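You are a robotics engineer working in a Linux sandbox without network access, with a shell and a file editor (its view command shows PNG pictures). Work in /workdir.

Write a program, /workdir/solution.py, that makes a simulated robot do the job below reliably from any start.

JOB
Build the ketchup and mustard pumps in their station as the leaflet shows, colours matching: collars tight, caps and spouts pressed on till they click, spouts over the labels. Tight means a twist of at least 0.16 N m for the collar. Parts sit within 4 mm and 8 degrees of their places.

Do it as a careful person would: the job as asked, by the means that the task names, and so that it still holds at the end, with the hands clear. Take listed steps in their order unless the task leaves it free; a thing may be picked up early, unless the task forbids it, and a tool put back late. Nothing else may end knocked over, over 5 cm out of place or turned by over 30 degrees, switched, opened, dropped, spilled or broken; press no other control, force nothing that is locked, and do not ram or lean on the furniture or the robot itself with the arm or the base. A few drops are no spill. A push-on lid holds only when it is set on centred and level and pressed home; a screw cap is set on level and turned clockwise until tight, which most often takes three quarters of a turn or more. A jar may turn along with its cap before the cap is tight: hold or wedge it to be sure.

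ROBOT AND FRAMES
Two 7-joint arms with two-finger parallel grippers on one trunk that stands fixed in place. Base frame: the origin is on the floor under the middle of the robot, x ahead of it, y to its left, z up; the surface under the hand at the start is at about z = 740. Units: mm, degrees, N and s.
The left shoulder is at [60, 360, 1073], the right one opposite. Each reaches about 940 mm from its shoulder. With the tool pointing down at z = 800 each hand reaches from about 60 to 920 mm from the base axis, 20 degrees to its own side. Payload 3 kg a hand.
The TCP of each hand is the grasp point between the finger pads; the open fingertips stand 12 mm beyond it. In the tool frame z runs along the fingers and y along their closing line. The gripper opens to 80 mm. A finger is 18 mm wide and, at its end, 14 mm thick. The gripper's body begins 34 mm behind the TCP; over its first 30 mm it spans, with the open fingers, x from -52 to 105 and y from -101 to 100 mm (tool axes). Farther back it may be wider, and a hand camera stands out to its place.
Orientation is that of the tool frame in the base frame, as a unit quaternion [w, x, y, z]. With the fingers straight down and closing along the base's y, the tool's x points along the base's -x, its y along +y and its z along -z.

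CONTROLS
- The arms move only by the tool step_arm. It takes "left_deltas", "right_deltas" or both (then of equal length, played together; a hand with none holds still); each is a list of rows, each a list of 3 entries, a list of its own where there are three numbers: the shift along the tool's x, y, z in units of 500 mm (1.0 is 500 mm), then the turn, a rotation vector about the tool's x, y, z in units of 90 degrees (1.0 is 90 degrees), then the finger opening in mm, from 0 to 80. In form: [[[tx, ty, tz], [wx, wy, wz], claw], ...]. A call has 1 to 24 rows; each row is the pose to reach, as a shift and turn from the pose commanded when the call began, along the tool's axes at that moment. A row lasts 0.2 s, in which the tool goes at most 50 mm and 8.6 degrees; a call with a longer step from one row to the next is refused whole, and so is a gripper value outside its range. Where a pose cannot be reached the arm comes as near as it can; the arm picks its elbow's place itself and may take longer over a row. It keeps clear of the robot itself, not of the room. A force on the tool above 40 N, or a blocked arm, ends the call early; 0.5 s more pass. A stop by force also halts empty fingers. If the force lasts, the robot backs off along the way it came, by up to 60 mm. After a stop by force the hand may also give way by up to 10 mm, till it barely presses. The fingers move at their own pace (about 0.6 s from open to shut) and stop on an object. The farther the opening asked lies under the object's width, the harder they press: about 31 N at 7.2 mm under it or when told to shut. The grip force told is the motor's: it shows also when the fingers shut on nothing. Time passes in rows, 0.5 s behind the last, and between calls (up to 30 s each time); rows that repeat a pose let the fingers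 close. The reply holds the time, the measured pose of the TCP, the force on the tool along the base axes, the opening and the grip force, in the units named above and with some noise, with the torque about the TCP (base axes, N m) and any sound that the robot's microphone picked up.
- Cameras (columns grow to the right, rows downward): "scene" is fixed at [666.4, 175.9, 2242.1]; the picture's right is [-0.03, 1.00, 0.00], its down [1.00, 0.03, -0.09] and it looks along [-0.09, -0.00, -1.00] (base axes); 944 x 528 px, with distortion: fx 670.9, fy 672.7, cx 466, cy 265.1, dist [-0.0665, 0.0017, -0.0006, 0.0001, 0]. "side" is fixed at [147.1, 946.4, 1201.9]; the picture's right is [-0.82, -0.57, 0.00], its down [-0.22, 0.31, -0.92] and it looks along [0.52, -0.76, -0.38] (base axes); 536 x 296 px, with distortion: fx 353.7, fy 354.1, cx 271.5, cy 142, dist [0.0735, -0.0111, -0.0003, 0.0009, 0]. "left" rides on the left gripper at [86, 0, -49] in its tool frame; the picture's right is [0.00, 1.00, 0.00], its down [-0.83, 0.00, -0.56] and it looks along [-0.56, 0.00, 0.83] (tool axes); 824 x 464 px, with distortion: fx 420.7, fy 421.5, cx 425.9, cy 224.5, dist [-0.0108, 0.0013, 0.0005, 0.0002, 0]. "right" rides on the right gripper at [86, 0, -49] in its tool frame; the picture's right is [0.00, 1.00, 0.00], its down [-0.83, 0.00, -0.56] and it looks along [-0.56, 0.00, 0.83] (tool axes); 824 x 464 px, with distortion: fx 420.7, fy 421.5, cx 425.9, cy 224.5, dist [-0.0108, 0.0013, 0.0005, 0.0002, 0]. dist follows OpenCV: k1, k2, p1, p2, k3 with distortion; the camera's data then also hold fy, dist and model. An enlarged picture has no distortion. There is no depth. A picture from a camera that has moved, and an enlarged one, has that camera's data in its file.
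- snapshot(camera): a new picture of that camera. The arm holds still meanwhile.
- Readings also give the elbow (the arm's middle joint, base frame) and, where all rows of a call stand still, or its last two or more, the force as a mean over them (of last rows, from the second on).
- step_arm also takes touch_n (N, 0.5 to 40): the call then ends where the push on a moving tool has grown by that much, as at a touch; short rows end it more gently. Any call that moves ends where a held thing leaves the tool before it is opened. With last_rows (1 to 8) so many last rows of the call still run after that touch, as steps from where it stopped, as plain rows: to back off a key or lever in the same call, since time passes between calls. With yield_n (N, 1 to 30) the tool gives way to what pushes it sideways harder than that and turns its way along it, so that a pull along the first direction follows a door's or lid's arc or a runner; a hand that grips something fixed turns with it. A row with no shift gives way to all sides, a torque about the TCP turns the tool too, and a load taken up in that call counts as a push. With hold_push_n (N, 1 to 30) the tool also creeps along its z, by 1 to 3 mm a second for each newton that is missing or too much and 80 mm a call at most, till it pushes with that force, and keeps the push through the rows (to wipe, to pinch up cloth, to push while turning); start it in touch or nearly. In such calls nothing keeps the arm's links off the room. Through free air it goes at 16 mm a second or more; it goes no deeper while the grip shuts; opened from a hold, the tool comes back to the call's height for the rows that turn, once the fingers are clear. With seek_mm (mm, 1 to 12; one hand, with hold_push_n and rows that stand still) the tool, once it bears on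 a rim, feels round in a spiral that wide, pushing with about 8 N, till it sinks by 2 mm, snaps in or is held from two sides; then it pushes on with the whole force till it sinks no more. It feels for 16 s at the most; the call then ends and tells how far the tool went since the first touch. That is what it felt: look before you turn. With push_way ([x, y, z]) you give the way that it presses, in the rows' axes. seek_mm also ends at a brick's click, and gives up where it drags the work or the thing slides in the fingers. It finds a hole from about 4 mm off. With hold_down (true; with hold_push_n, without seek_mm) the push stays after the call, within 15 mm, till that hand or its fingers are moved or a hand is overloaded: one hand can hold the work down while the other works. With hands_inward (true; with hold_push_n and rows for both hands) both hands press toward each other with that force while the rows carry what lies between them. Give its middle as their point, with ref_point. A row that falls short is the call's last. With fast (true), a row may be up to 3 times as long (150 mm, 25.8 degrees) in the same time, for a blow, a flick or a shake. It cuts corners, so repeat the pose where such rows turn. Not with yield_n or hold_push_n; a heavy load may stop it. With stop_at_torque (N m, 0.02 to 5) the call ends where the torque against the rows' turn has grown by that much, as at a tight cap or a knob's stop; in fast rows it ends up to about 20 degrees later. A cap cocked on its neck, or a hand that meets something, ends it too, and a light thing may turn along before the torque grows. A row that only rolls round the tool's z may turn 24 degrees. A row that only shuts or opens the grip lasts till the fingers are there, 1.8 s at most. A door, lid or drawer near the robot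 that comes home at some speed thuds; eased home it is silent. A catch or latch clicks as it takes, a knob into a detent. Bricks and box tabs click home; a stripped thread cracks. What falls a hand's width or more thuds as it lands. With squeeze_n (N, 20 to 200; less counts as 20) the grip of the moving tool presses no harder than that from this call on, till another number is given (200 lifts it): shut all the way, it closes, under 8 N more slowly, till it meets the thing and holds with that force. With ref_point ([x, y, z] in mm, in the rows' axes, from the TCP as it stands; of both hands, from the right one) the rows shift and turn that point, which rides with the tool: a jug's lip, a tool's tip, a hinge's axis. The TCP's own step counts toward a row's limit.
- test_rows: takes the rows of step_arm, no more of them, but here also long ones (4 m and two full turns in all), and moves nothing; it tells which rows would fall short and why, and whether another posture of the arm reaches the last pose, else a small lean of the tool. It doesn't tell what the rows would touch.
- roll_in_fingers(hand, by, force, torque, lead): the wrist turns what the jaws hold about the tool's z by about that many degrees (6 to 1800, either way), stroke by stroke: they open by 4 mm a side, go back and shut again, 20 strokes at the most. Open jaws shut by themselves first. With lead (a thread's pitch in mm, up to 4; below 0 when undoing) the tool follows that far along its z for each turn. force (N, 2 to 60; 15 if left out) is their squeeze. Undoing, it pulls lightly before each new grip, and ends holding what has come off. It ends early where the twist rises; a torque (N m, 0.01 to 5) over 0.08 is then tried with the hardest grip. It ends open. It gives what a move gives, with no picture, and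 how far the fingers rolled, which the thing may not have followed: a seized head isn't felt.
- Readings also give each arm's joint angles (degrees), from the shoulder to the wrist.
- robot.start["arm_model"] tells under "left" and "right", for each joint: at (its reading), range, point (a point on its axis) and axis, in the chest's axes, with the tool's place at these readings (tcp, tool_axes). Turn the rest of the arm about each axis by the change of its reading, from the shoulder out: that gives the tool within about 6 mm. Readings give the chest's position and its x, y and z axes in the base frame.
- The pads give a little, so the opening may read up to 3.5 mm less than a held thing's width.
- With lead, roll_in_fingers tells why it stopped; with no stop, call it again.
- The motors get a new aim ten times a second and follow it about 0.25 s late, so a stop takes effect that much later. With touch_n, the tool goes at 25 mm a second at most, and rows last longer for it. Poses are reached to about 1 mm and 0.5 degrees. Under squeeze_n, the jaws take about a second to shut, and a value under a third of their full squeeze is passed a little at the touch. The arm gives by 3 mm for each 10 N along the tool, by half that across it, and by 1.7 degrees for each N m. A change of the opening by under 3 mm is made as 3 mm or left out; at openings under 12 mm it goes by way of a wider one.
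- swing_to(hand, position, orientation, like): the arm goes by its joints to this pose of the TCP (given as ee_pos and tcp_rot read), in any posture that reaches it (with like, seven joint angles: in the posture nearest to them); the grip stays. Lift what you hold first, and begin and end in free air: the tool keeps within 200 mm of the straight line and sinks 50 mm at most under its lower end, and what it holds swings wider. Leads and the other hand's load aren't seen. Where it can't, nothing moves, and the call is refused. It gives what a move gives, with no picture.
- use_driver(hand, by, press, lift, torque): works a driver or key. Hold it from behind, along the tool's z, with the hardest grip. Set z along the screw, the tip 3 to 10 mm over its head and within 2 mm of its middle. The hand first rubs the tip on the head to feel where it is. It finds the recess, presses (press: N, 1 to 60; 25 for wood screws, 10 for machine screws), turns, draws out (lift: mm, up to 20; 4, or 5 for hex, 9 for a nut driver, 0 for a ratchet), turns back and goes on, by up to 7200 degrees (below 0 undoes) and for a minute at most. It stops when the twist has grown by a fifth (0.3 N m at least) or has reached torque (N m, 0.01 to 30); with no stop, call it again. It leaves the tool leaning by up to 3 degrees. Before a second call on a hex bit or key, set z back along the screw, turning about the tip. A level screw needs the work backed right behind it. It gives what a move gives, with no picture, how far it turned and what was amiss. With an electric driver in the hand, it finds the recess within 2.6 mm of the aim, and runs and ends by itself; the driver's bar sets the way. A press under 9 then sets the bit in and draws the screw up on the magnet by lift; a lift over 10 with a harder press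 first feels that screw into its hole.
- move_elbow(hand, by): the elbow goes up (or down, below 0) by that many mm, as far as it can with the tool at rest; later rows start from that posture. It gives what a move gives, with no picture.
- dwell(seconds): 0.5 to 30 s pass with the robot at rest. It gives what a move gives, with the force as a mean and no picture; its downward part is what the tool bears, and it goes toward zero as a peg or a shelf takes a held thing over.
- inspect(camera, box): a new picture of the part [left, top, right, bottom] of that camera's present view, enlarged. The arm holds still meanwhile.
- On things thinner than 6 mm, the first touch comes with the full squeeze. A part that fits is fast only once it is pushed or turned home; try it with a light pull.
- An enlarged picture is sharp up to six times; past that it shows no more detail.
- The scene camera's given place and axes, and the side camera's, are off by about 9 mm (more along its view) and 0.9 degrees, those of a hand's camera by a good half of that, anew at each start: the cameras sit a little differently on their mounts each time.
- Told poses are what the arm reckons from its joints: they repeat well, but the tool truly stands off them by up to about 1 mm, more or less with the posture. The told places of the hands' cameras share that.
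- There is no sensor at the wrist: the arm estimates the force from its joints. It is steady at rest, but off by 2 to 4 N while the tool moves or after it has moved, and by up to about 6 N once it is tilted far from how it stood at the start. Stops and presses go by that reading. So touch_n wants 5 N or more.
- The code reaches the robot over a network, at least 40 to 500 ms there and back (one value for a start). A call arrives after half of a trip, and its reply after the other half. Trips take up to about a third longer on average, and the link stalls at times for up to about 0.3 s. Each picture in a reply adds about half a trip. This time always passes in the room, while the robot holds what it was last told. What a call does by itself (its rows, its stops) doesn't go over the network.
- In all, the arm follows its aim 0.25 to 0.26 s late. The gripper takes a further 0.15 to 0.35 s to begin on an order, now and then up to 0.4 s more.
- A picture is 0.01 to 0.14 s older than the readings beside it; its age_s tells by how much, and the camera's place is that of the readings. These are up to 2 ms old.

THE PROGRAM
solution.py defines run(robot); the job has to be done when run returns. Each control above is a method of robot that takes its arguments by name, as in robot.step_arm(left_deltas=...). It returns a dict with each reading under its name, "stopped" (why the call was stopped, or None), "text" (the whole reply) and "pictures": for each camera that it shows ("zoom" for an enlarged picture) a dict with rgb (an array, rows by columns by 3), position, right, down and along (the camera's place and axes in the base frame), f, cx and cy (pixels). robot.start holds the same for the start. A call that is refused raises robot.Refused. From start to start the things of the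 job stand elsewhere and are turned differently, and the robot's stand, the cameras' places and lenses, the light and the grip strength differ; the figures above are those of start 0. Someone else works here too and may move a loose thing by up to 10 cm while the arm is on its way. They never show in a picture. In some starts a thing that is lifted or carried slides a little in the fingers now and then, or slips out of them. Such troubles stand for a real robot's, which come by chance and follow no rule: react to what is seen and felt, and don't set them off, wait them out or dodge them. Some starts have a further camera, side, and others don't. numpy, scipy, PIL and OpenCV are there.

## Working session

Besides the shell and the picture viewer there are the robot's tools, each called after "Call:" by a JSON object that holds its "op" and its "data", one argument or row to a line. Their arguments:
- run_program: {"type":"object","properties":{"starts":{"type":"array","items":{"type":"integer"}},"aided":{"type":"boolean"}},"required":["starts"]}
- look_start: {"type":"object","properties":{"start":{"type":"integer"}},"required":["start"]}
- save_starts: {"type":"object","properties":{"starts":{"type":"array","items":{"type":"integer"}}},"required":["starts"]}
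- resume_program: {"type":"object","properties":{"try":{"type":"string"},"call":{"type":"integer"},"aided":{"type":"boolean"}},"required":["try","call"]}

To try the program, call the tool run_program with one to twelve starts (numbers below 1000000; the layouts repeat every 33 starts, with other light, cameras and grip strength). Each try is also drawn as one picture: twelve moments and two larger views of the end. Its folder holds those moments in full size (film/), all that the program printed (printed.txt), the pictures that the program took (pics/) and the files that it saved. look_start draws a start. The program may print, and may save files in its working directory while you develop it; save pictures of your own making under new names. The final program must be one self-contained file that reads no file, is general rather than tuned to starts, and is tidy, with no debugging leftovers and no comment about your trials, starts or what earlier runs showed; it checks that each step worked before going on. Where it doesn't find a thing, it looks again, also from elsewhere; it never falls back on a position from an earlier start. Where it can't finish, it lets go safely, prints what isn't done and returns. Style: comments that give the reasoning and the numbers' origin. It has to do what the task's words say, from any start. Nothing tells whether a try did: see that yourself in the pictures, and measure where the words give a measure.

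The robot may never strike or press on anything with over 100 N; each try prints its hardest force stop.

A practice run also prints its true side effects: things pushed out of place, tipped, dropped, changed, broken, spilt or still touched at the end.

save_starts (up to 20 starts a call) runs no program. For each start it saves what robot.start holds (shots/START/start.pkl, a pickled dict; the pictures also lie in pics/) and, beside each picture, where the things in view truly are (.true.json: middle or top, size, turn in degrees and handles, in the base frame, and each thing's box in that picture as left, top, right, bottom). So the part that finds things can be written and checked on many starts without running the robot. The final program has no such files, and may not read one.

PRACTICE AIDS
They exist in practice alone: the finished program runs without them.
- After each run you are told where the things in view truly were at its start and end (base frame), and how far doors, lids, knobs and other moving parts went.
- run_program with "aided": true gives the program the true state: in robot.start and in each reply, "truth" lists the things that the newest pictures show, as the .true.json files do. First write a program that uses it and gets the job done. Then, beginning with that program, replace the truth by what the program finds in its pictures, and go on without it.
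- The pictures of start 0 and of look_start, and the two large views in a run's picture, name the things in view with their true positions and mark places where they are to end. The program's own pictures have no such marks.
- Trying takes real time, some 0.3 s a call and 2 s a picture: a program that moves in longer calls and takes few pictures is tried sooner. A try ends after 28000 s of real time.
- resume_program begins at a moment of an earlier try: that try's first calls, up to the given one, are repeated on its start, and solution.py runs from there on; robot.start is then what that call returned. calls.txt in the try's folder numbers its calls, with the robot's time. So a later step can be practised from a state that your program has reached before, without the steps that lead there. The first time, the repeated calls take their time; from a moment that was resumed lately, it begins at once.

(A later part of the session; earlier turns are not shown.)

```bash
cd /workdir && cat src/l_handling.py src/m_screwing.py src/n_job.py; cat build.py dev.py
```

```text
# ----------------------------------------------------------------------------------------------
# Taking a part, handing it over and putting it in.
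# ----------------------------------------------------------------------------------------------

# The force reading is up to 4 N off in motion; the station slides at about 14 N from the side.
TOUCH = 8
# Push fits take up to 30 N; the force stop is at 40 N.
PRESS = 30


def held_grasp(part):
    return Grasp(part.kind, inverse(part.place), part.width)


def feel_way(arm, T):
    """Goes to T by touch. A stop is tried once more, as the force reading wavers. Tells whether it got there."""
    for _ in range(2):
        start = arm.tool
        if not arm.move(T, touch_n=TOUCH) or apart(arm.tool, T)[0] < 1.5:
            return True
        if np.linalg.norm(arm.reading("force")) > TOUCH or apart(arm.tool, start)[0] < 2:
            break
    return False


def take(arm, part, grasp, least=0.8):
    """Comes in on the part, measuring it twice on the way, and shuts the fingers on it."""
    cell, views = arm.cell, []
    arm.opening = grasp.width + TAKING
    for distance in FAR_LOOK, NEAR_LOOK:
        arm.move(back(part.pose @ grasp.tool, distance))
        views.append(arm.look())
        planned = part.pose
        cell.measure(part, views)
        # One view gives the direction well, but not the distance.
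        if distance == FAR_LOOK and apart(planned, part.pose)[0] < 6:
            part.pose = planned
    T = part.pose @ grasp.tool
    solid = cell.solid(part) + arm.other.solid()
    if crowding(solid, [T, *way_in(T)[:3]], arm.opening, least - 2) == np.inf:
        raise Setback(f"the {part} lies otherwise than it seemed from afar")
    arm.move(back(T, 30))
    arrived = feel_way(arm, T)
    if arrived or apart(arm.tool, T)[0] < 3:
        arm.set_fingers(0)
    if arm.opening or not -3.5 < arm.gap - grasp.width < 2:
        part.failures.append(T)
        arm.set_fingers(grasp.width + TAKING)
        arm.move(back(T, NEAR_LOOK))
        raise Setback(f"the {arm.side} hand got no hold of the {part}")
    # The pads have centred the part; along them it is where it was.
    offset = (inverse(arm.tool) @ T)[:3, 3] * [1, 0, 1]
    part.holder, part.place, part.width = arm, shift(offset) @ inverse(grasp.tool), grasp.width


def pick(cell, part, step):
    plan = Planner(cell, part, step).picking()
    if plan is None:
        part.lose()
        raise Setback(f"no hand gets at the {part}")
    log("PICK", part, plan.arm.side, "cost", round(plan.cost, 1), "lean", round(lean_of(part.pose @ plan.grasp.tool)), "rel", round(lean_of(plan.grasp.tool)), plan.grasp.tool[:3, 3], plan.least)
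    plan.arm.swing(plan.gate, plan.posture)
    take(plan.arm, part, plan.grasp, plan.least)
    plan.arm.rise()


def measure_held(part, view):
    """Refits a part in the hand, where it may have slid or turned between the pads."""
    if part.kind is not BALL:
        T, share = fit(part.kind, part.shade, part.pose, [view], leeway((3, 0.3, 3), (2, 8, 4), view.tool), (10, 6, 3, 2))
        log("held", part, round(share, 2), "change", (apply(T, part.kind.middle) - apply(part.pose, part.kind.middle)) @ view.tool[:3, :3], np.degrees(rotation_vector(T @ inverse(part.pose))) @ view.tool[:3, :3], "before", truth(part.kind, part.pose, view.tool), "after", truth(part.kind, T, view.tool))
        if share > 0.45 and part.kind is not SPRING:
            part.pose = T


def hand_over(cell, part, step):
    giver, taker = part.holder, part.holder.other
    measure_held(part, giver.look())
    plan = Planner(cell, part, step).handing_over(giver, held_grasp(part))
    if plan is None:
        raise Setback(f"the {part} can neither be put in nor handed over")
    log("HANDOVER", part, "rel", round(lean_of(plan.grasp.tool)), plan.grasp.tool[:3, 3])
    taker.park()
    giver.swing(plan.pose @ inverse(part.place), plan.giving)
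    taker.swing(back(part.pose @ plan.grasp.tool, FAR_LOOK), plan.taking, beside_other=True)
    width = part.width
    take(taker, part, plan.grasp)
    giver.set_fingers(width + LETTING)
    giver.move(back(giver.tool, FAR_LOOK))
    giver.park()


def insert(cell, part, step, placing):
    """Carries the part over its place, measures both, lowers it by touch and lets it go."""
    def at(height):
        return step.frame(cell) @ shift(0, 0, height) @ inverse(part.place)

    def excess():
        return apply(inverse(step.frame(cell)), part.pose[:3, 3])[2] - step.release

    arm, opening = part.holder, part.width + LETTING
    # The part looks the same in the pose that the plan has chosen for it.
    part.place = inverse(placing.tool)
    arm.swing(placing.gate, placing.posture)
    views = [arm.look()]
    measure_held(part, views[0])
    if clearance(cell.solid(part), at(step.release), opening) < -1.5:
        raise Setback(f"the {part} has shifted in the hand")
    if part.kind is not BODY:
        cell.measure_pump(step.colour, views)
        arm.move(at(step.entry + HOVER))
        views.append(arm.look())
        cell.measure_pump(step.colour, views)
    arm.move(at(step.entry + HOVER), at(step.entry + 4))
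    cell.sounds = ""
    # A part that goes all the way to its seat is to be felt there.
    feel_way(arm, at(step.release - 3 * (step.release == step.seat)))
    log("excess", round(excess(), 1))
    if excess() > 3:
        arm.press(10, seek_mm=4)
        log("excess after seek", round(excess(), 1))
    if part.kind in (CAP, SPOUT) and excess() < 8:
        arm.press(PRESS)
        log("excess after press", round(excess(), 1))
    if excess() > 3:
        part.failures.append(at(step.release))
        raise Setback(f"the {part} didn't go in")
    T = step.frame(cell) @ shift(0, 0, step.seat)
    part.holder, part.place, part.built = None, T, True
    arm.set_fingers(opening)
    arm.move(back(arm.tool, NEAR_LOOK))
    views = [arm.look()]
    arm.rise()
    views.append(arm.look())
    log("PLACED", part, cell.sounds, truth(part.kind, T))


def put_in(cell, step):
    """Gets a part for the step, from wherever it is now, into its place."""
    while step.part is None or not step.part.built:
        suited = [part for part in cell.parts if part.kind is step.kind and part.shade in (step.colour, "steel") and not part.built]
        # A part in the hand comes first; of equal parts, each pump gets those on its own side.
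        part = step.part = max(suited, key=lambda part: (part.holder is not None, part.pose is not None and
                                                         1000 + part.pose[1, 3] * (1 if step.colour == "red" else -1)))
        if part.pose is None:
            cell.search(part)
        elif part.holder is None:
            pick(cell, part, step)
        elif placing := Planner(cell, part, step).placing(part.holder, held_grasp(part)):
            insert(cell, part, step, placing)
        else:
            hand_over(cell, part, step)
# ----------------------------------------------------------------------------------------------
# Screwing a collar down. The plunger's rod would meet the palm of an upright hand, so the hand
# leans and goes round the rod on a cone, stroke by stroke.
# ----------------------------------------------------------------------------------------------

# The thread takes the collar down by 3 mm a turn, to this height above the plate.
PITCH, TIGHT = 3, 4
# Well above both the 0.16 N m that are asked for and the reading's scatter of 0.2 N m, and under the
# 1 N m at which the pads slip.
TORQUE = 0.5


def plan_strokes(cell, step):
    """The hand, its grasp at the start of a stroke, and the stroke's length in degrees."""
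    solid, tight, opening = cell.solid(step.part), step.frame(cell) @ shift(0, 0, TIGHT), COLLAR.grips[0][1] + LETTING

    @lru_cache(None)
    def cost_at(family, azimuth):
        return crowding(solid, [tight @ turn(Z, azimuth) @ family.tool], opening)

    def trial(arm, family, first, length):
        azimuths = range(first, first - length - 1, -10)
        yield max(cost_at(family, azimuth % 360) for azimuth in azimuths)
        arc = [tight @ turn(Z, azimuth) @ family.tool for azimuth in azimuths]
        yield crowding(solid, [back(T, mm) for T in (arc[0], arc[-1]) for mm in (15, 40, 80)], opening)
        cost, posture = reaching(arm, ways := [arm.way_out(arc[0], back(arc[0], FAR_LOOK)), arc], solid)
        yield cost + awkwardness(arm, np.array(arc), step.part.failures).max() / 2
        yield Plan(arm=arm, tool=turn(Z, first) @ family.tool, length=length, gate=ways[0][-1], posture=posture)

    families = [grasp for grasp in grasps(COLLAR)[0] if grasp.family is grasp and 25 < lean_of(grasp.tool) < 65 and grasp.fit_cost < np.inf]
    return cheapest((family.cost + 120 / length + (lean_of(family.tool) / 55) ** 2 / 2, trial(arm, family, first, length))
                    for arm, family, first, length in product(cell.arms, families, range(0, 360, 10), (120, 100, 80, 60, 40)))


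def screw_down(cell, step):
    """Turns the collar clockwise till two strokes in a row end at the torque."""
    def at(degrees):
        height = max(TIGHT, step.seat + 1 - PITCH * (step.turned + degrees) / 360)
        return step.frame(cell) @ shift(0, 0, height) @ turn(Z, -degrees) @ plan.tool

    plan = plan_strokes(cell, step)
    if plan is None:
        raise Setback("no hand can go round the collar")
    log("SCREW", plan.arm.side, plan.length, "lean", round(lean_of(plan.tool)), plan.tool[:3, 3], round(plan.cost, 1))
    arm, width, views, stops = plan.arm, COLLAR.grips[0][1], [], 0
    arm.swing(plan.gate, plan.posture)
    arm.opening = width + LETTING
    for distance in FAR_LOOK, NEAR_LOOK:
        arm.move(back(at(0), distance))
        views.append(arm.look())
        cell.measure_pump(step.colour, views)
    if not feel_way(arm, at(0)):
        step.part.failures.append(at(0))
        raise Setback("the hand doesn't get round the collar")
    while stops < 2 and step.turned < 2000:
        arm.set_fingers(0)
        if abs(arm.gap - width + 1) > 3:
            raise Setback("the fingers got no hold of the collar")
        start = arm.tool
        stopped = arm.play([at(degrees) for degrees in np.linspace(0, plan.length, 25)[1:]], stop_at_torque=TORQUE)
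        done = apart(start, arm.tool)[1]
        stops = (stops + 1 if done < 25 else 1) if stopped else 0
        step.turned += done
        log("turned", round(done), round(step.turned), stops)
        arm.set_fingers(width + LETTING)
        arm.move(*(at(degrees) for degrees in np.linspace(done, 0, int(done / 6.5) + 2)[1:]))
    arm.move(back(arm.tool, NEAR_LOOK))
    views = [arm.look()]
    arm.rise()
    step.part.pose = step.frame(cell) @ shift(0, 0, TIGHT)
    log("SCREWED", truth(COLLAR, step.part.pose))
# ----------------------------------------------------------------------------------------------
# The job.
# ----------------------------------------------------------------------------------------------

TRIES = 8


def withdraw(cell):
    """After a setback both hands get clear of the work; one that holds a part keeps it."""
    for arm in sorted(cell.arms, key=lambda arm: arm.load is not None):
        with suppress(Setback):
            if arm.load is None and arm.tool[2, 3] < CRUISE - 30:
                arm.set_fingers(max(arm.opening, arm.gap + LETTING * (arm.opening == 0)))
                arm.move(back(arm.tool, 40))
            arm.rise()


def carry_out(cell, step):
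    for _ in range(TRIES):
        try:
            put_in(cell, step)
            if step.kind is COLLAR:
                screw_down(cell, step)
            return True
        except Setback as setback:
            print(f"{step.name}: {setback}")
            withdraw(cell)
    return False


def run(robot):
    cell, steps = Cell(robot), leaflet_steps()
    cell.survey(cell.tour())
    if any(part.pose is None for part in cell.parts):
        cell.identify(cell.tour(), cell.low, cell.high)
    while steps and carry_out(cell, steps[0]):
        steps.pop(0)
    for arm in cell.arms:
        with suppress(Setback):
            arm.park()
    print("Not done: " + ", ".join(step.name for step in steps) if steps else "Both pumps are built.")
"""build.py [dev|final] [main file]: joins src/*.py into solution.py"""
import glob,sys,re
mode=sys.argv[1]
text='\n\n'.join(open(f).read() for f in sorted(glob.glob('/workdir/src/*.py')))
if mode=='dev':
    if len(sys.argv)>2: text+='\n\n'+open(sys.argv[2]).read()
    text+="\n\n_run = run\n\n\ndef run(robot):\n    import sys\n    sys.path.insert(0, '/workdir')\n    import dev\n    dev.run(_run, robot, globals())\n"
else:
    text=re.sub(r'^ *log\(.*\n','',text,flags=re.M); assert 'log(' not in text.replace('np.log(','')
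compile(text,'solution.py','exec'); open('/workdir/solution.py','w').write(text); print(len(text.splitlines()),'lines')
"""Development only: records every call with its reply, and replays such a record."""
import pickle,sys,cv2,time,traceback,numpy as np,os
def pack(r):
    r=dict(r)
    if 'pictures' in r: r['pictures']={k:dict(p,rgb=cv2.imencode('.png',p['rgb'],[cv2.IMWRITE_PNG_COMPRESSION,1])[1]) for k,p in r['pictures'].items()}
    return r
def unpack(r):
    r=dict(r)
    if 'pictures' in r: r['pictures']={k:dict(p,rgb=cv2.imdecode(p['rgb'],1)) for k,p in r['pictures'].items()}
    return r
NOW=[0,0.0]
import fcntl,ctypes
HELD=[]; LIBC=ctypes.CDLL('libc.so.6')
def lock():
    # at most three programs compute at a time, which bounds the memory
    while not HELD:
        for k in range(3):
            f=open(f'/tmp/devlock{k}','w')
            try: fcntl.flock(f,fcntl.LOCK_EX|fcntl.LOCK_NB); HELD.append(f); return
            except OSError: f.close()
        import select; select.select([],[],[],0.05)
def unlock():
    LIBC.malloc_trim(0)
    while HELD: HELD.pop().close()
TRUTH=[]
NAMES={'body':'pump body','ball':'valve ball','cap':'plunger cap'}
CEN={'body':(0,0,-33.5),'ball':(0,0,0),'spring':(0,0,0),'plunger':(0,0,37.5),'collar':(0,0,9),'cap':(0,0,11),'spout':(0,-25.5,25.5)}
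def truth(kind,T,frame=None):
    c=T[:3,:3]@CEN[kind.name]+T[:3,3]; C=[t for t in TRUTH if t['name']==NAMES.get(kind.name,kind.name)]
    if not C: return ''
    t=min(C,key=lambda t:np.linalg.norm(t['centre']-c)); e=c-t['centre']; tilt=np.degrees(np.arccos(np.clip(T[2,2],-1,1)))
    if frame is not None: e=e@frame[:3,:3]
    return f"ERR {e} tilt {tilt:.0f}/{t.get('tilt')}"+(f" yaw {np.degrees(np.arctan2(T[1,0],T[0,0])):.0f}/{t.get('yaw')}" if kind.name in('body','spout') else '')
class Recorder:
    def __init__(s,robot):
        s.robot=robot; s.start=robot.start; s.Refused=robot.Refused; s.f=open('rec.pkl','wb'); pickle.dump(('start',{},pack(s.start)),s.f)
    def __getattr__(s,name):
        def call(**kw):
            try:
                unlock()
                try: r=getattr(s.robot,name)(**kw)
                finally: lock()
            except s.Refused as e:
                pickle.dump((name,kw,str(e)),s.f); s.f.flush(); NOW[0]+=1; print('refused',name,e,file=open('log.txt','a')); raise
            if r.get('truth'): TRUTH[:]=r['truth']
            if name=='step_arm': r.pop('pictures',None)
            pickle.dump((name,kw,pack(r)),s.f); s.f.flush(); NOW[0]+=1; NOW[1]=r.get('time',NOW[1]); return r
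        return call
def records(folder):
    out=[]
    with open(folder+'/rec.pkl','rb') as f:
        while True:
            try: out.append(pickle.load(f))
            except (EOFError,pickle.UnpicklingError): return out
class End(BaseException): pass
class Replay:
    class Refused(Exception): pass
    def __init__(s,folder,upto=10**9): s.rec=records(folder); s.start=unpack(s.rec[0][2]); s.k=0; s.upto=upto; NOW[:]=0,0.0
    def __getattr__(s,name):
        def call(**kw):
            s.k+=1
            if s.k>=min(len(s.rec),s.upto): raise End('end of record')
            n,k,r=s.rec[s.k]; NOW[0]=s.k
            if n!=name: raise End(f'diverged at {s.k}: {name} instead of {n}')
            if isinstance(r,str): raise s.Refused(r)
            NOW[1]=r.get('time',NOW[1]); return unpack(r)
        return call
def run(main,robot,g):
    f=open('log.txt','a',buffering=1); real=print; t0=time.time(); cv2.setNumThreads(1)
    def log(*a,**k): real(f'[{NOW[0]} {NOW[1]:.0f}s]',*a,file=f)
    def both(*a,**k): log('PRINT',*a); real(*a)
    np.set_printoptions(precision=1,suppress=True,linewidth=170); g['log']=log; g['truth']=truth; g['print']=both
    try: main(Recorder(robot))
    except BaseException: log(traceback.format_exc()); raise
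    finally:
        unlock(); import resource; log('real %.0f s, cpu %.0f s, rss %d MB'%(time.time()-t0,time.process_time(),resource.getrusage(0).ru_maxrss/1024))
```

```bash
cd /workdir && cat t_world.py tf.sh tmp/bc.py tl.py sv.py t_plan.py; ls -la tmp/world*.pkl
```

```text
"""survey results of recorded tours -> tmp/world{s}.pkl"""
from sv import *
from t_find import rep
for s in map(int,sys.argv[1:]):
    V=views(s); cell=V[0].arm.cell; out=[]; t=time.time()
    G['calibrate']=lambda *a:None; G['truth']=lambda k,T:(k,T); G['log']=lambda *a:out.append(rep(s,*a[-1],a[-2]))
    cell.survey(V); print(s,*out,'MISSING',*[str(p) for p in cell.parts if p.pose is None],'%.0f'%(time.time()-t))
    pickle.dump((cell.room.pieces,cell.station,[p.pose for p in cell.parts],cell.low,cell.high),open(f'tmp/world{s}.pkl','wb'))
python t_world.py $1 > tmp/o1 &  python t_world.py $2 > tmp/o2; wait; cat tmp/o1 tmp/o2 | sed 's/table.*station/st/; s/ dt-\?0 dy-\?0//g; s/ dy0//g; s/  */ /g'
import sys; sys.path.insert(0,'.')
from sv import *
def world(s):
    V=views(s); cell=V[0].arm.cell
    room,cell.station,P,cell.low,cell.high=pickle.load(open(f'tmp/world{s}.pkl','rb')); cell.room=Solid(*room)
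    for p,T in zip(cell.parts,P): p.pose=None if p.kind is BALL else T
    return V,cell
def crop(v,c,half=16,n=64):
    p,d=v.project(c); k=n/(2*half*v.K[0,0]/d)
    return cv2.warpAffine(bgr(v),np.array([[k,0,n/2-k*p[0]],[0,k,n/2-k*p[1]]]),(n,n),flags=cv2.INTER_CUBIC)
if __name__=='__main__':
  rows=[]
  for s in map(int,sys.argv[1:]):
    V,cell=world(s); known=cell.solid(); tr=[np.array(t['centre'],float) for t in tl.truth(s) if t['name']=='valve ball']
    for _,T,sc in find_balls(6,V,cell.low,cell.high,known):
        c=T[:3,3]; ok=min(np.linalg.norm(c-t) for t in tr)<6
        vs=[v for v in seeing(V,c) if not known.hides(v.eye,c[None],-1)[0]][:8]
        ims=[crop(v,c) for v in vs]+[np.zeros((64,64,3),np.uint8)]*(8-len(vs)); r=np.hstack(ims)
        cv2.putText(r,f'{s} {sc:.2f}',(2,12),0,0.45,(0,255,0) if ok else (0,0,255),1); rows.append(r)
  h=(len(rows)+1)//2; rows+=[rows[0]*0]*(2*h-len(rows))
  cv2.imwrite('tmp/m.png',np.hstack([np.vstack(rows[:h]),np.zeros((64*h,10,3),np.uint8),np.vstack(rows[h:])]))
import json,glob
def truth(s):
    T={}
    for f in glob.glob(f'shots/{s}/pics/*.true.json'):
        for t in json.load(open(f))['things']:
            T[(t['name'],tuple(t['centre']))]=t
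    return [T[k] for k in sorted(T)]
import mods,dev,numpy as np,cv2,pickle,time,sys
from mont import mont
import tl
G=mods.load(); globals().update({k:v for k,v in G.items() if not k.startswith('__')})
np.set_printoptions(precision=1,suppress=True,linewidth=170); cv2.setNumThreads(1)
def toolof(r,h): return pose(Rotation.from_quat(np.roll(r[h+'_tcp_rot'],-1)).as_matrix(),r[h+'_ee_pos'])
def folder(s):
    import glob; return [f for f in sorted(glob.glob(f'runs/*_start{s}')) if f.split('/')[1][:3] in SURVEYS][-1]
SURVEYS=['024','025']
def views(s,cal=True):
    rec=dev.records(folder(s)); cell=Cell(SimpleNamespace(start=rec[0][2])); out=[]; A={a.side:a for a in cell.arms}
    if cal:
        for a,c in zip(cell.arms,pickle.load(open(f'tmp/cal{s}.pkl','rb'))): a.camera,a.offsets=c
    for n,k,r in rec:
        if isinstance(r,str): continue
        if 'left_ee_pos' in r: cell.reading=r
        if n=='snapshot' and k['camera']!='scene':
            a=A[k['camera']]; out.append(View(dev.unpack(r)['pictures'][a.side],a,fingers(a.gap).at(a.tool)))
    return out
def bgr(v): return v.rgb[...,::-1].copy()
def ortho(v,z,x=(380,1100),y=(-760,860),res=2,img=None):
    H=v.P@np.array([[0,res,x[0]],[res,0,y[0]],[0,0,z],[0,0,1]])
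    return cv2.warpPerspective(bgr(v) if img is None else img,H,(int((y[1]-y[0])/res),int((x[1]-x[0])/res)),flags=cv2.INTER_LINEAR|cv2.WARP_INVERSE_MAP)
def overlay(v,kind,T,shade=None,size=110,zoom=2,known=Solid()):
    pts,_=outline(v,kind.shown.at(T),1.5); c=v.project(apply(T,kind.shown.skin(5).mean(0)))[0]
    ext=max(np.ptp(v.project(pts)[0],axis=0).max()*1.25,40) if len(pts) else 60; k=size*zoom/ext
    M=np.array([[k,0,size*zoom/2-k*c[0]],[0,k,size*zoom/2-k*c[1]]])
    src=bgr(v) if shade is None else cv2.cvtColor(v.shade(shade,T[:3,3]),cv2.COLOR_GRAY2BGR)
    im=cv2.warpAffine(src,M,(size*zoom,)*2,flags=cv2.INTER_CUBIC)
    if len(pts):
        hid=known.hides(v.eye,pts,-0.5)|v.hands.hides(v.eye,pts,1.5)
        for p,h in zip(v.project(pts)[0]@M[:,:2].T+M[:,2],hid): cv2.circle(im,(int(p[0]*8),int(p[1]*8)),6,(255,0,255) if h else (0,255,0),-1,cv2.LINE_AA,3)
    return im
def seeing(V,c,b=20): return sorted([v for v in V if v.covers(v.project(c)[0],b) and not v.hands.hides(v.eye,c[None],5)[0]],key=lambda v:v.project(c)[1])
def run_views(f):
    """all views of a run by call number, each with .truth (newest) and .reading"""
    rec=dev.records(f); cell=Cell(SimpleNamespace(start=rec[0][2])); out={}; A={a.side:a for a in cell.arms}; tr=[]
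    for a,c in zip(cell.arms,pickle.load(open(f+'/cal.pkl','rb'))): a.camera,a.offsets=c
    for i,(n,k,r) in enumerate(rec):
        if isinstance(r,str): continue
        if 'left_ee_pos' in r: cell.reading=r
        if n=='snapshot' and k['camera']!='scene':
            a=A[k['camera']]; v=out[i]=View(dev.unpack(r)['pictures'][a.side],a,fingers(a.gap).at(a.tool)+a.other.solid()); v.truth=r.get('truth',[]); v.reading=cell.reading
    return out
def crop(v,c,half=16,n=128):
    p,d=v.project(np.array(c,float)); k=n/(2*half*v.K[0,0]/d); M=np.array([[k,0,n/2-k*p[0]],[0,k,n/2-k*p[1]]])
    return cv2.warpAffine(bgr(v),M,(n,n),flags=cv2.INTER_CUBIC),M
def dots(im,M,v,pts,col=(0,255,0)):
    for p in v.project(pts)[0]@M[:,:2].T+M[:,2]: cv2.circle(im,(int(p[0]*8),int(p[1]*8)),6,col,-1,cv2.LINE_AA,3)
    return im
from sv import *
st=dev.records(folder(0))[0][2]
def world(s):
    cell=Cell(SimpleNamespace(start=st)); room,cell.station,P,cell.low,cell.high=pickle.load(open(f'tmp/world{s}.pkl','rb')); cell.room=Solid(*room)
    for p,T in zip(cell.parts,P): p.pose=None if T is None else rested(p.kind,T@turn(Z,heading(T[2])+90) if p.kind.round else T,8)
    return cell
if __name__=='__main__':
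  for s in map(int,sys.argv[1:]):
    cell=world(s); out=[]
    for step in leaflet_steps():
        c=[p for p in cell.parts if p.kind is step.kind and not p.built and p.shade in(step.colour,'steel') and p.pose is not None]
        if not c: continue
        part=max(c,key=lambda p:p.pose[1,3]*(1 if step.colour=='red' else -1)); t=time.time(); P=Planner(cell,part,step); plan=P.picking()
        txt=part.kind.name[:2]
        if plan is None: txt+=f' NONE{part.pose[:3,3].round()}'
        else:
            pl=P.placing(plan.arm,plan.grasp); txt+=f' {plan.arm.side[0]}{lean_of(part.pose@plan.grasp.tool):.0f}'
            a,g=plan.arm,plan.grasp; txt+='!'*(plan.least<0)
            while not pl:
                m=P.handing_over(a,g); txt+='>H' if m else '>STUCK'
                if not m: break
                a,g=a.other,m.grasp; pl=P.placing(a,g)
            txt+=f'>{lean_of(pl.gate):.0f}' if pl else ''
            txt+=f' c{plan.cost:.1f}'
        if time.time()-t>3: txt+=f' t{time.time()-t:.0f}'
        out+=[txt]*bool(plan is None or plan.cost>2.5 or time.time()-t>3); part.pose=step.frame(cell)@shift(0,0,step.seat); part.built=True
    print(s,' | '.join(out),flush=True)
-rw-r--r-- 1 agent agent 21608 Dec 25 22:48 tmp/world0.pkl
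-rw-r--r-- 1 agent agent 21608 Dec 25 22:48 tmp/world1.pkl
-rw-r--r-- 1 agent agent 21608 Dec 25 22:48 tmp/world10.pkl
-rw-r--r-- 1 agent agent 21608 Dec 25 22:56 tmp/world11.pkl
-rw-r--r-- 1 agent agent 21608 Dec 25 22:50 tmp/world12.pkl
-rw-r--r-- 1 agent agent 21608 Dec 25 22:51 tmp/world13.pkl
-rw-r--r-- 1 agent agent 21608 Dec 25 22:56 tmp/world14.pkl
-rw-r--r-- 1 agent agent 21608 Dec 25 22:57 tmp/world16.pkl
-rw-r--r-- 1 agent agent 21608 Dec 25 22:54 tmp/world17.pkl
-rw-r--r-- 1 agent agent 21608 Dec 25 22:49 tmp/world2.pkl
-rw-r--r-- 1 agent agent 21608 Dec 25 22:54 tmp/world22.pkl
-rw-r--r-- 1 agent agent 21608 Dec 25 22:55 tmp/world23.pkl
-rw-r--r-- 1 agent agent 21608 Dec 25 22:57 tmp/world3.pkl
-rw-r--r-- 1 agent agent 21608 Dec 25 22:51 tmp/world4.pkl
-rw-r--r-- 1 agent agent 21449 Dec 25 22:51 tmp/world5.pkl
-rw-r--r-- 1 agent agent 21608 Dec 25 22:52 tmp/world6.pkl
-rw-r--r-- 1 agent agent 21608 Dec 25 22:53 tmp/world7.pkl
-rw-r--r-- 1 agent agent 21608 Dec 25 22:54 tmp/world8.pkl
-rw-r--r-- 1 agent agent 21608 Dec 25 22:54 tmp/world9.pkl
```

```bash
cd /workdir && grep -vE "(swing_to|dwell|step_arm|turned)" runs/026_start10/log.txt | cut -c1-230 | head -150
```

```text
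[79 94s] found red body [766.3 475.5 840.1] [ -0.8  -0.2 100. ] 0.92 ERR [-0.4 -0.5 -0.4] tilt 0/0 yaw -85/-85.0
[79 94s] found yellow body [ 740.9 -296.7  840.4] [ -1.1   0.2 100. ] 0.97 ERR [ 0.2  0.2 -0.1] tilt 1/0 yaw -98/-98.0
[79 94s] found red cap [579.1 216.  740.4] [ 4.4 -1.8 99.9] 0.93 ERR [-0.4 -0.2  0.3] tilt 3/0
[79 94s] found red collar [654.6 340.6 747.8] [ 7.9  6.1 99.5] 0.94 ERR [ 0.3  0.2 -0.2] tilt 6/0
[79 94s] found red spout [555.4 468.  769.4] [ 92.9  -7.4 -36.3] 0.88 ERR [-1.1 -0.4 -0.3] tilt 111/111 yaw -2/-2.0
[79 94s] found red plunger [676.2 536.6 750.1] [ -1.1  -0.4 100. ] 0.83 ERR [-1.2 -0.6  2.6] tilt 1/0
[79 94s] found yellow collar [464.3  -5.8 740.5] [ -1.4   1.5 100. ] 0.95 ERR [0.2 0.3 0.5] tilt 1/0
[79 94s] found yellow cap [610.5 -98.8 745.9] [ 4.2 30.3 95.2] 0.95 ERR [-0.1  0.6  0.4] tilt 18/20
[79 94s] found yellow plunger [733.5 -55.6 741.7] [ -0.2  -0.1 100. ] 0.9 ERR [0.5 0.3 2.2] tilt 0/0
[79 94s] found yellow spout [ 474.6 -155.   761.5] [ -0.5 -92.1 -38.9] 0.85 ERR [ -82.1 -671.2   -7.2] tilt 113/111 yaw -98/-2.0
[79 94s] found steel spring [ 859.8 -226.   750.1] [-98.8  15.6  -0.3] 0.7 ERR [ 1.8  0.  -0.9] tilt 90/90
[79 94s] found steel spring [881.1 399.3 751.4] [99.6  8.8  0.4] 0.58 ERR [1.1 0.3 0.4] tilt 90/90
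[79 94s] found steel ball [511.3 271.2 747. ] [  0.   0. 100.] 0.5 ERR [-0.7  0.2  0. ] tilt 0/0
[79 94s] found steel ball [807.1 252.  747. ] [  0.   0. 100.] 0.48 ERR [-0.9  0.   0. ] tilt 0/0
[79 94s] found steel ball [823.9 527.8 755. ] [  0.   0. 100.] 0.45 ERR [ 15.9 275.8   8. ] tilt 0/0
[79 94s] found steel ball [ 557.9 -308.5  755. ] [  0.   0. 100.] 0.44 ERR [-0.1  0.5  0. ] tilt 0/0
[79 94s] PICK red body left cost 0.4 lean 0 rel 0 [ 0.  17.  16.5] 0.8
[83 129s] measured red body [766.3 476.  840.5] 0.85 moved 0.7 1.0 ERR [-0.2 -0.3 -0. ] tilt 1/0 yaw -85/-85.0
[86 132s] measured red body [767.  476.  840.1] 0.93 moved 0.8 0.3 ERR [-0.  -0.2 -0.4] tilt 0/0 yaw -85/-85.0
[94 145s] held red body 0.82 change [-1.   0.  -0.5] [-0.3  0.2  0.1] before ERR [0.8 0.3 0.7] tilt 0/0 yaw -179/-179.0 after ERR [-0.1  0.4  0.3] tilt 0/0 yaw -179/-179.0
[96 151s] excess -0.5
[103 158s] PLACED red body  ERR [ 0.7 -0.6  0.5] tilt 0/0 yaw -179/-179.0
[103 158s] PICK yellow body right cost 0.6 lean 0 rel 0 [ 0.  17.  16.5] 0.8
[107 165s] measured yellow body [ 741.1 -297.   841. ] 0.86 moved 0.6 0.7 ERR [0.1 0.4 0.5] tilt 1/0 yaw -98/-98.0
[110 167s] measured yellow body [ 741.  -296.8  840.8] 0.93 moved 0.4 0.3 ERR [0.1 0.4 0.3] tilt 0/0 yaw -98/-98.0
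[118 181s] held yellow body 0.74 change [-0.5 -0.  -0.2] [-0.1  0.4  0.2] before ERR [0.4 0.3 0.5] tilt 0/0 yaw -179/-179.0 after ERR [0.1 0.3 0.3] tilt 0/0 yaw -179/-179.0
[120 187s] excess 0.1
[127 193s] PLACED yellow body  ERR [ 0.7 -0.4  0.5] tilt 0/0 yaw -179/-179.0
[127 193s] PRINT red pump's barrel ball: no hand gets at the steel ball
[127 193s] PICK steel ball left cost 0.8 lean 0 rel 0 [0.  0.  7.5] 0.8
[132 209s] measured steel ball [510.5 269.8 747. ] 0.21 moved 1.7 90.0 ERR [-1.5 -1.2  0. ] tilt 0/0
[132 209s] PRINT red pump's barrel ball: the steel ball isn't where it was
[135 212s] PICK steel ball left cost 0.8 lean 0 rel 0 [0.  0.  7.5] 0.8
[139 218s] measured steel ball [807.4 249.9 747. ] 0.21 moved 2.2 90.0 ERR [-0.6 -2.1  0. ] tilt 0/0
[139 218s] PRINT red pump's barrel ball: the steel ball isn't where it was
[142 222s] PICK steel ball right cost 1.1 lean 0 rel 0 [0.  0.  7.5] 0.8
[146 226s] measured steel ball [ 558.8 -308.9  755. ] 0.32 moved 1.0 90.0 ERR [0.8 0.1 0. ] tilt 0/0
[149 229s] measured steel ball [ 558.8 -308.9  755. ] 0.66 moved 1.0 90.0 ERR [0.8 0.1 0. ] tilt 0/0
[157 244s] pump red [708.8  66.9 840.3] 0.89 moved [-0.9  0.5  0.3] 0.0 ERR [-0.2 -0.1  0.8] tilt 0/0 yaw -179/-179.0
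[160 247s] pump red [709.   67.  840.1] 0.93 moved [ 0.2  0.1 -0.2] 0.0 ERR [-0.   0.   0.6] tilt 0/0 yaw -179/-179.0
[162 249s] excess 0.0
[169 256s] PLACED steel ball heard: thud ERR [ 0.4 -0.9  0.1] tilt 0/71
[188 282s] found steel ball [511.4 271.3 747. ] [  0.   0. 100.] 0.43 ERR [-0.6  0.3  0. ] tilt 0/0
[188 282s] found steel ball [649.9 162.  747. ] [  0.   0. 100.] 0.42 ERR [ 2.9 -3.   0. ] tilt 0/0
[188 282s] found steel ball [587.5 126.  842. ] [  0.   0. 100.] 0.26 ERR [-59.5 -39.   95. ] tilt 0/0
[188 282s] PICK steel ball left cost 1.6 lean 18 rel 18 [2.9 0.  8.8] 0.8
[192 293s] measured steel ball [587.3 119.  842. ] 0.0 moved 7.0 90.0 ERR [-59.7 -46.   95. ] tilt 0/0
[192 293s] PRINT yellow pump's barrel ball: the steel ball isn't where it was
[194 295s] PICK steel ball left cost 1.6 lean 30 rel 30 [-1.   0.   9.2] 0.8
[198 303s] measured steel ball [647.5 163.8 747. ] 0.37 moved 3.0 90.0 ERR [ 0.5 -1.2  0. ] tilt 0/0
[201 306s] measured steel ball [647.4 163.9 747. ] 0.73 moved 3.1 90.0 ERR [ 0.4 -1.1  0. ] tilt 0/0
[201 306s] PRINT yellow pump's barrel ball: the steel ball lies otherwise than it seemed from afar
[204 310s] PICK steel ball left cost 1.4 lean 30 rel 30 [-0.  -1.   9.2] 0.8
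[208 313s] measured steel ball [647.2 163.9 747. ] 0.37 moved 0.1 0.0 ERR [ 0.2 -1.1  0. ] tilt 0/0
[211 316s] measured steel ball [647.2 163.9 747. ] 0.7 moved 0.1 0.0 ERR [ 0.2 -1.1  0. ] tilt 0/0
[218 327s] pump yellow [576.9  63.2 840.4] 0.88 moved [-0.1 -0.9  0.4] 0.0 ERR [-0.1 -0.8  0.9] tilt 0/0 yaw -179/-179.0
[221 330s] pump yellow [576.9  63.5 840.2] 0.93 moved [-0.   0.3 -0.2] 0.0 ERR [-0.1 -0.5  0.7] tilt 0/0 yaw -179/-179.0
[223 332s] excess 0.4
[230 338s] PLACED steel ball heard: thud ERR [ 0.3 -1.4  0.2] tilt 0/130
[230 338s] PICK steel spring left cost 6.3 lean 15 rel 105 [-0.  -3.9  9.1] 0.8
[234 347s] measured steel spring [880.1 399.6 750.9] 0.8 moved 1.1 1.0 ERR [ 0.1  0.6 -0.1] tilt 89/90
[237 349s] measured steel spring [878.4 399.5 753. ] 0.8 moved 3.2 1.4 ERR [-1.6  0.5  2. ] tilt 90/90
[243 357s] held steel spring 0.49 change [ 1.7 -0.1 -1.7] [-0.  -3.2 -0.4] before ERR [ 1.3  1.1 -2.6] tilt 90/90 after ERR [ 3.   1.  -4.3] tilt 87/90
[243 357s] HANDOVER steel spring rel 15 [ 0.   0.  30.5]
[248 372s] measured steel spring [ 628.7    2.5 1033.5] 0.32 moved 3.6 1.5 ERR [ 2.7  0.5 -0.5] tilt 67/68
[251 375s] measured steel spring [ 630.7   -0.4 1039.4] 0.46 moved 8.1 6.4 ERR [ 4.7 -2.4  5.4] tilt 73/68
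[263 395s] held steel spring 0.08 change [-0.6 -0.  -0.4] [ 0.1 -1.3 -0.1] before ERR [ 6.9  0.2 -4. ] tilt 0/6 after ERR [ 6.3  0.2 -4.4] tilt 1/6
[263 395s] pump red [708.7  67.2 840.4] 0.82 moved [-0.2  0.7  0.1] 0.1 ERR [-0.3  0.2  0.9] tilt 0/0 yaw -179/-179.0
[266 398s] pump red [708.7  67.3 840.2] 0.89 moved [ 0.   0.1 -0.3] 0.0 ERR [-0.3  0.3  0.7] tilt 0/0 yaw -179/-179.0
[269 402s] excess 30.7
[270 418s] excess after seek -22.4
[277 425s] PLACED steel spring  ERR [-2.9  0.3  1.1] tilt 0/0
[277 425s] PICK steel spring right cost 6.4 lean 0 rel 90 [-0.  -7.5 15.7] 0.8
[281 431s] measured steel spring [ 861.1 -226.1  748. ] 0.82 moved 2.5 1.1 ERR [ 3.1 -0.1 -3. ] tilt 89/90
[284 433s] measured steel spring [ 856.9 -225.4  751.7] 0.79 moved 3.2 1.8 ERR [-1.1  0.6  0.7] tilt 92/90
[290 442s] held steel spring 0.5 change [ 1.7 -0.  -2. ] [0.  6.5 0.5] before ERR [ 1.8  0.3 -0.6] tilt 92/90 after ERR [ 3.5  0.3 -2.6] tilt 86/90
[290 442s] HANDOVER steel spring rel 180 [ -0.    0.  -14.2]
[295 453s] measured steel spring [ 618.9   19.4 1043.3] 0.37 moved 2.6 1.5 ERR [ 0.9  1.4 -1.7] tilt 128/54
[298 456s] measured steel spring [ 618.    19.4 1044.1] 0.48 moved 2.1 2.7 ERR [ 0.   1.4 -0.9] tilt 127/54
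[307 470s] held steel spring 0.46 change [-0.2 -0.  -1.3] [ 0.5  1.2 -0. ] before ERR [0.2 0.7 0.3] tilt 0/1 after ERR [ 0.   0.7 -1. ] tilt 1/1
[307 470s] pump yellow [576.8  63.3 840.5] 0.89 moved [ 0.1 -1.2  0.4] 0.0 ERR [-0.2 -0.7  1. ] tilt 0/0 yaw -179/-179.0
[310 473s] pump yellow [576.9  63.5 840.4] 0.94 moved [ 0.1  0.2 -0.1] 0.1 ERR [-0.1 -0.5  0.9] tilt 0/0 yaw -179/-179.0
[312 476s] excess -0.2
[319 482s] PLACED steel spring  ERR [-0.7  0.5  1.4] tilt 0/0
[319 482s] PICK red plunger left cost 0.1 lean 0 rel 0 [ 0.   0.  53.2] 0.8
[323 489s] measured red plunger [677.7 536.9 748.4] 0.81 moved 2.7 2.5 ERR [-0.7 -0.1  0.9] tilt 2/0
[326 491s] measured red plunger [677.9 536.7 747.7] 0.9 moved 3.3 2.2 ERR [-0.4 -0.2  0.2] tilt 2/0
[333 503s] held red plunger 0.74 change [-0.7  0.   0.4] [-0.1 -2.3 -0.2] before ERR [ 0.7  0.1 -0.1] tilt 0/0 after ERR [-0.3  0.1  0.4] tilt 3/0
[333 503s] pump red [710.1  66.1 840.4] 0.89 moved [ 1.2 -0.3 -0. ] 0.2 ERR [0.1 0.2 0.9] tilt 0/0 yaw -179/-179.0
[336 505s] pump red [710.3  66.2 840. ] 0.94 moved [ 0.3  0.  -0.4] 0.0 ERR [0.3 0.2 0.5] tilt 0/0 yaw -179/-179.0
[339 510s] excess -0.7
[346 516s] PLACED red plunger  ERR [1.7 0.1 0.5] tilt 0/0
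[346 516s] PICK yellow plunger right cost 0.4 lean 0 rel 0 [ 0.   0.  60.7] 0.8
[351 526s] measured yellow plunger [733.6 -54.5 742. ] 0.82 moved 1.2 2.4 ERR [0.2 0.2 2.5] tilt 2/0
[354 528s] measured yellow plunger [733.5 -55.5 740.6] 0.89 moved 1.1 1.5 ERR [ 0.3 -0.2  1.1] tilt 1/0
[361 539s] held yellow plunger 0.77 change [-0.7  0.1  1.2] [-0.  -4.1 -0.2] before ERR [ 1.   0.8 -0.5] tilt 0/0 after ERR [-0.2  0.8  0.7] tilt 4/0
[361 539s] pump yellow [577.9  62.5 840.3] 0.85 moved [-0.5 -1.   0.3] 0.1 ERR [-0.1  0.6  0.8] tilt 0/0 yaw -179/-179.0
[364 542s] pump yellow [577.4  62.6 840.5] 0.93 moved [-0.5  0.1  0.2] 0.0 ERR [-0.6  0.7  1. ] tilt 0/0 yaw -179/-179.0
[367 546s] excess -1.4
[374 552s] PLACED yellow plunger  ERR [ 0.8 -0.4  1. ] tilt 0/0
[374 552s] PICK red collar left cost 1.0 lean 0 rel 0 [ 0.  0. 23.] 0.8
[379 561s] measured red collar [656.6 341.4 744.8] 0.84 moved 3.2 2.7 ERR [ 1.6  0.3 -3.2] tilt 1/0
[382 564s] measured red collar [656.3 341.2 745.8] 0.91 moved 2.3 3.5 ERR [ 1.1  0.3 -2.2] tilt 2/0
[389 573s] held red collar 0.57 change [-1.1 -0.1 -0.6] [0.6 1.7 0.3] before ERR [-0.5  0.8  2.8] tilt 0/0 after ERR [-1.6  0.7  2.2] tilt 2/0
[389 573s] pump red [708.8  65.3 840.5] 0.89 moved [-0.6 -0.5 -0.1] 0.0 ERR [-0.2  0.3  1. ] tilt 0/0 yaw -179/-179.0
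[392 576s] pump red [709.   65.3 840. ] 0.93 moved [ 0.2  0.  -0.4] 0.0 ERR [-0.   0.4  0.5] tilt 0/0 yaw -179/-179.0
[394 580s] excess -0.4
[401 586s] PLACED red collar  ERR [ 0.4 -0.7 -0. ] tilt 0/0
[401 586s] SCREW right 60 lean 45 [-0.7  1.2 18.2] 3.0
[406 600s] pump red [709.5  65.6 839.6] 0.89 moved [ 0.6  0.3 -0.4] 0.1 ERR [0.5 0.7 0.1] tilt 0/0 yaw -179/-179.0
[409 603s] pump red [709.4  65.5 839.5] 0.94 moved [-0.1 -0.1 -0.2] 0.1 ERR [ 0.4  0.6 -0. ] tilt 0/0 yaw -179/-179.0
[494 829s] SCREWED ERR [ 0.8 -1.5 -0.5] tilt 0/0
[494 829s] PICK yellow collar left cost 1.3 lean 15 rel 15 [-1.7 -1.  22.7] 0.8
[499 839s] measured yellow collar [464.7  -6.7 740. ] 0.87 moved 1.2 2.7 ERR [ 1.  -0.5  0. ] tilt 2/0
[502 841s] measured yellow collar [464.5  -6.8 738.9] 0.92 moved 2.0 3.0 ERR [ 0.8 -0.7 -1.1] tilt 2/0
[509 852s] held yellow collar 0.8 change [-0.9 -0.   1.9] [ 0.   1.6 -0.6] before ERR [-1.5 -0.2  0.2] tilt 0/0 after ERR [-2.4 -0.2  2.1] tilt 2/0
[509 852s] pump yellow [577.   61.9 840. ] 0.89 moved [-0.4 -0.7  0.5] 0.2 ERR [ 0.  -0.1  0.5] tilt 0/0 yaw -179/-179.0
[512 854s] pump yellow [577.   62.  840.3] 0.92 moved [-0.1  0.1  0.3] 0.0 ERR [-0.   0.1  0.9] tilt 0/0 yaw -179/-179.0
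[514 858s] excess 0.2
[521 864s] PLACED yellow collar  ERR [ 0.3 -1.   0.3] tilt 0/0
[521 864s] SCREW right 80 lean 45 [-0.7  1.2 18.2] 2.5
[526 877s] pump yellow [577.2  62.4 840. ] 0.88 moved [ 0.2  0.4 -0.4] 0.0 ERR [0.2 0.4 0.5] tilt 0/0 yaw -179/-179.0
[529 879s] pump yellow [577.2  62.5 839.9] 0.94 moved [-0.   0.1 -0.1] 0.0 ERR [0.2 0.5 0.4] tilt 0/0 yaw -179/-179.0
[594 1058s] SCREWED ERR [-0.5 -1.5 -0.2] tilt 0/0
[594 1058s] PICK red cap left cost 0.0 lean 0 rel 0 [ 0.  0. 13.] 0.8
[599 1066s] measured red cap [580.3 215.6 739.5] 0.85 moved 1.1 2.7 ERR [ 0.1 -0.1 -0.6] tilt 2/0
[602 1068s] measured red cap [580.  215.9 739.4] 0.92 moved 1.1 1.7 ERR [ 0.1 -0.1 -0.6] tilt 0/0
[609 1080s] held red cap 0.58 change [0.1 0.  0.1] [0.  0.2 0. ] before ERR [-1.4  0.5  0.2] tilt 0/0 after ERR [-1.3  0.5  0.4] tilt 0/0
[609 1080s] pump red [708.8  66.  840.1] 0.89 moved [-0.4  1.1  0.1] 0.5 ERR [-0.2  0.   0.6] tilt 0/0 yaw -178/-179.0
[612 1083s] pump red [708.9  66.1 839.7] 0.94 moved [ 0.1  0.1 -0.3] 0.0 ERR [-0.1  0.1  0.2] tilt 0/0 yaw -178/-179.0
[615 1087s] excess 1.0
[616 1089s] excess after press -0.4
[618 1093s] PRINT red pump's cap: the left arm fell short
[621 1096s] PICK yellow cap right cost 0.5 lean 18 rel 0 [ 0.  0. 13.] 0.8
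[626 1104s] measured yellow cap [610.8 -98.8 747. ] 0.87 moved 1.1 5.1 ERR [ 0.1 -0.2  1.7] tilt 13/20
[629 1107s] measured yellow cap [610.6 -99.6 746.1] 0.93 moved 0.8 6.5 ERR [0.1 0.6 0.2] tilt 22/20
[636 1118s] held yellow cap 0.69 change [-0.6  0.1 -0.1] [-0.1 -1.7 -0. ] before ERR [ 1.3  0.  -1.7] tilt 0/3 after ERR [ 0.7  0.1 -1.9] tilt 2/3
[636 1118s] pump yellow [577.6  62.6 840. ] 0.85 moved [0.6 0.1 0.3] 0.1 ERR [ 0.6 -0.3  0.5] tilt 0/0 yaw -178/-178.0
[639 1121s] pump yellow [576.9  62.7 840.2] 0.92 moved [-0.6  0.1  0.1] 0.2 ERR [-0.1 -0.2  0.7] tilt 0/0 yaw -178/-178.0
[642 1125s] excess 2.2
[643 1127s] excess after press -0.2
[645 1131s] PRINT yellow pump's cap: the right arm fell short
[648 1134s] PICK steel ball left cost 0.9 lean 0 rel 0 [0.  0.  7.5] 0.8
[653 1141s] measured steel ball [515.2 270.3 747. ] 0.23 moved 4.0 90.0 ERR [ 3.2 -0.7  0. ] tilt 0/0
[653 1141s] PRINT red pump's outlet ball: the steel ball isn't where it was
[674 1168s] found steel ball [511.9 271.6 747. ] [  0.   0. 100.] 0.42 ERR [-0.1  0.6  0. ] tilt 0/0
[674 1168s] found steel ball [439.8  88.7 747. ] [  0.   0. 100.] 0.23 ERR [-138.2   41.7  -16. ] tilt 0/112
[674 1168s] PICK steel ball left cost 0.9 lean 0 rel 0 [0.  0.  7.5] 0.8
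[678 1177s] measured steel ball [514.9 270.  747. ] 0.21 moved 3.4 90.0 ERR [ 2.9 -1.   0. ] tilt 0/0
[678 1177s] PRINT red pump's outlet ball: the steel ball isn't where it was
```

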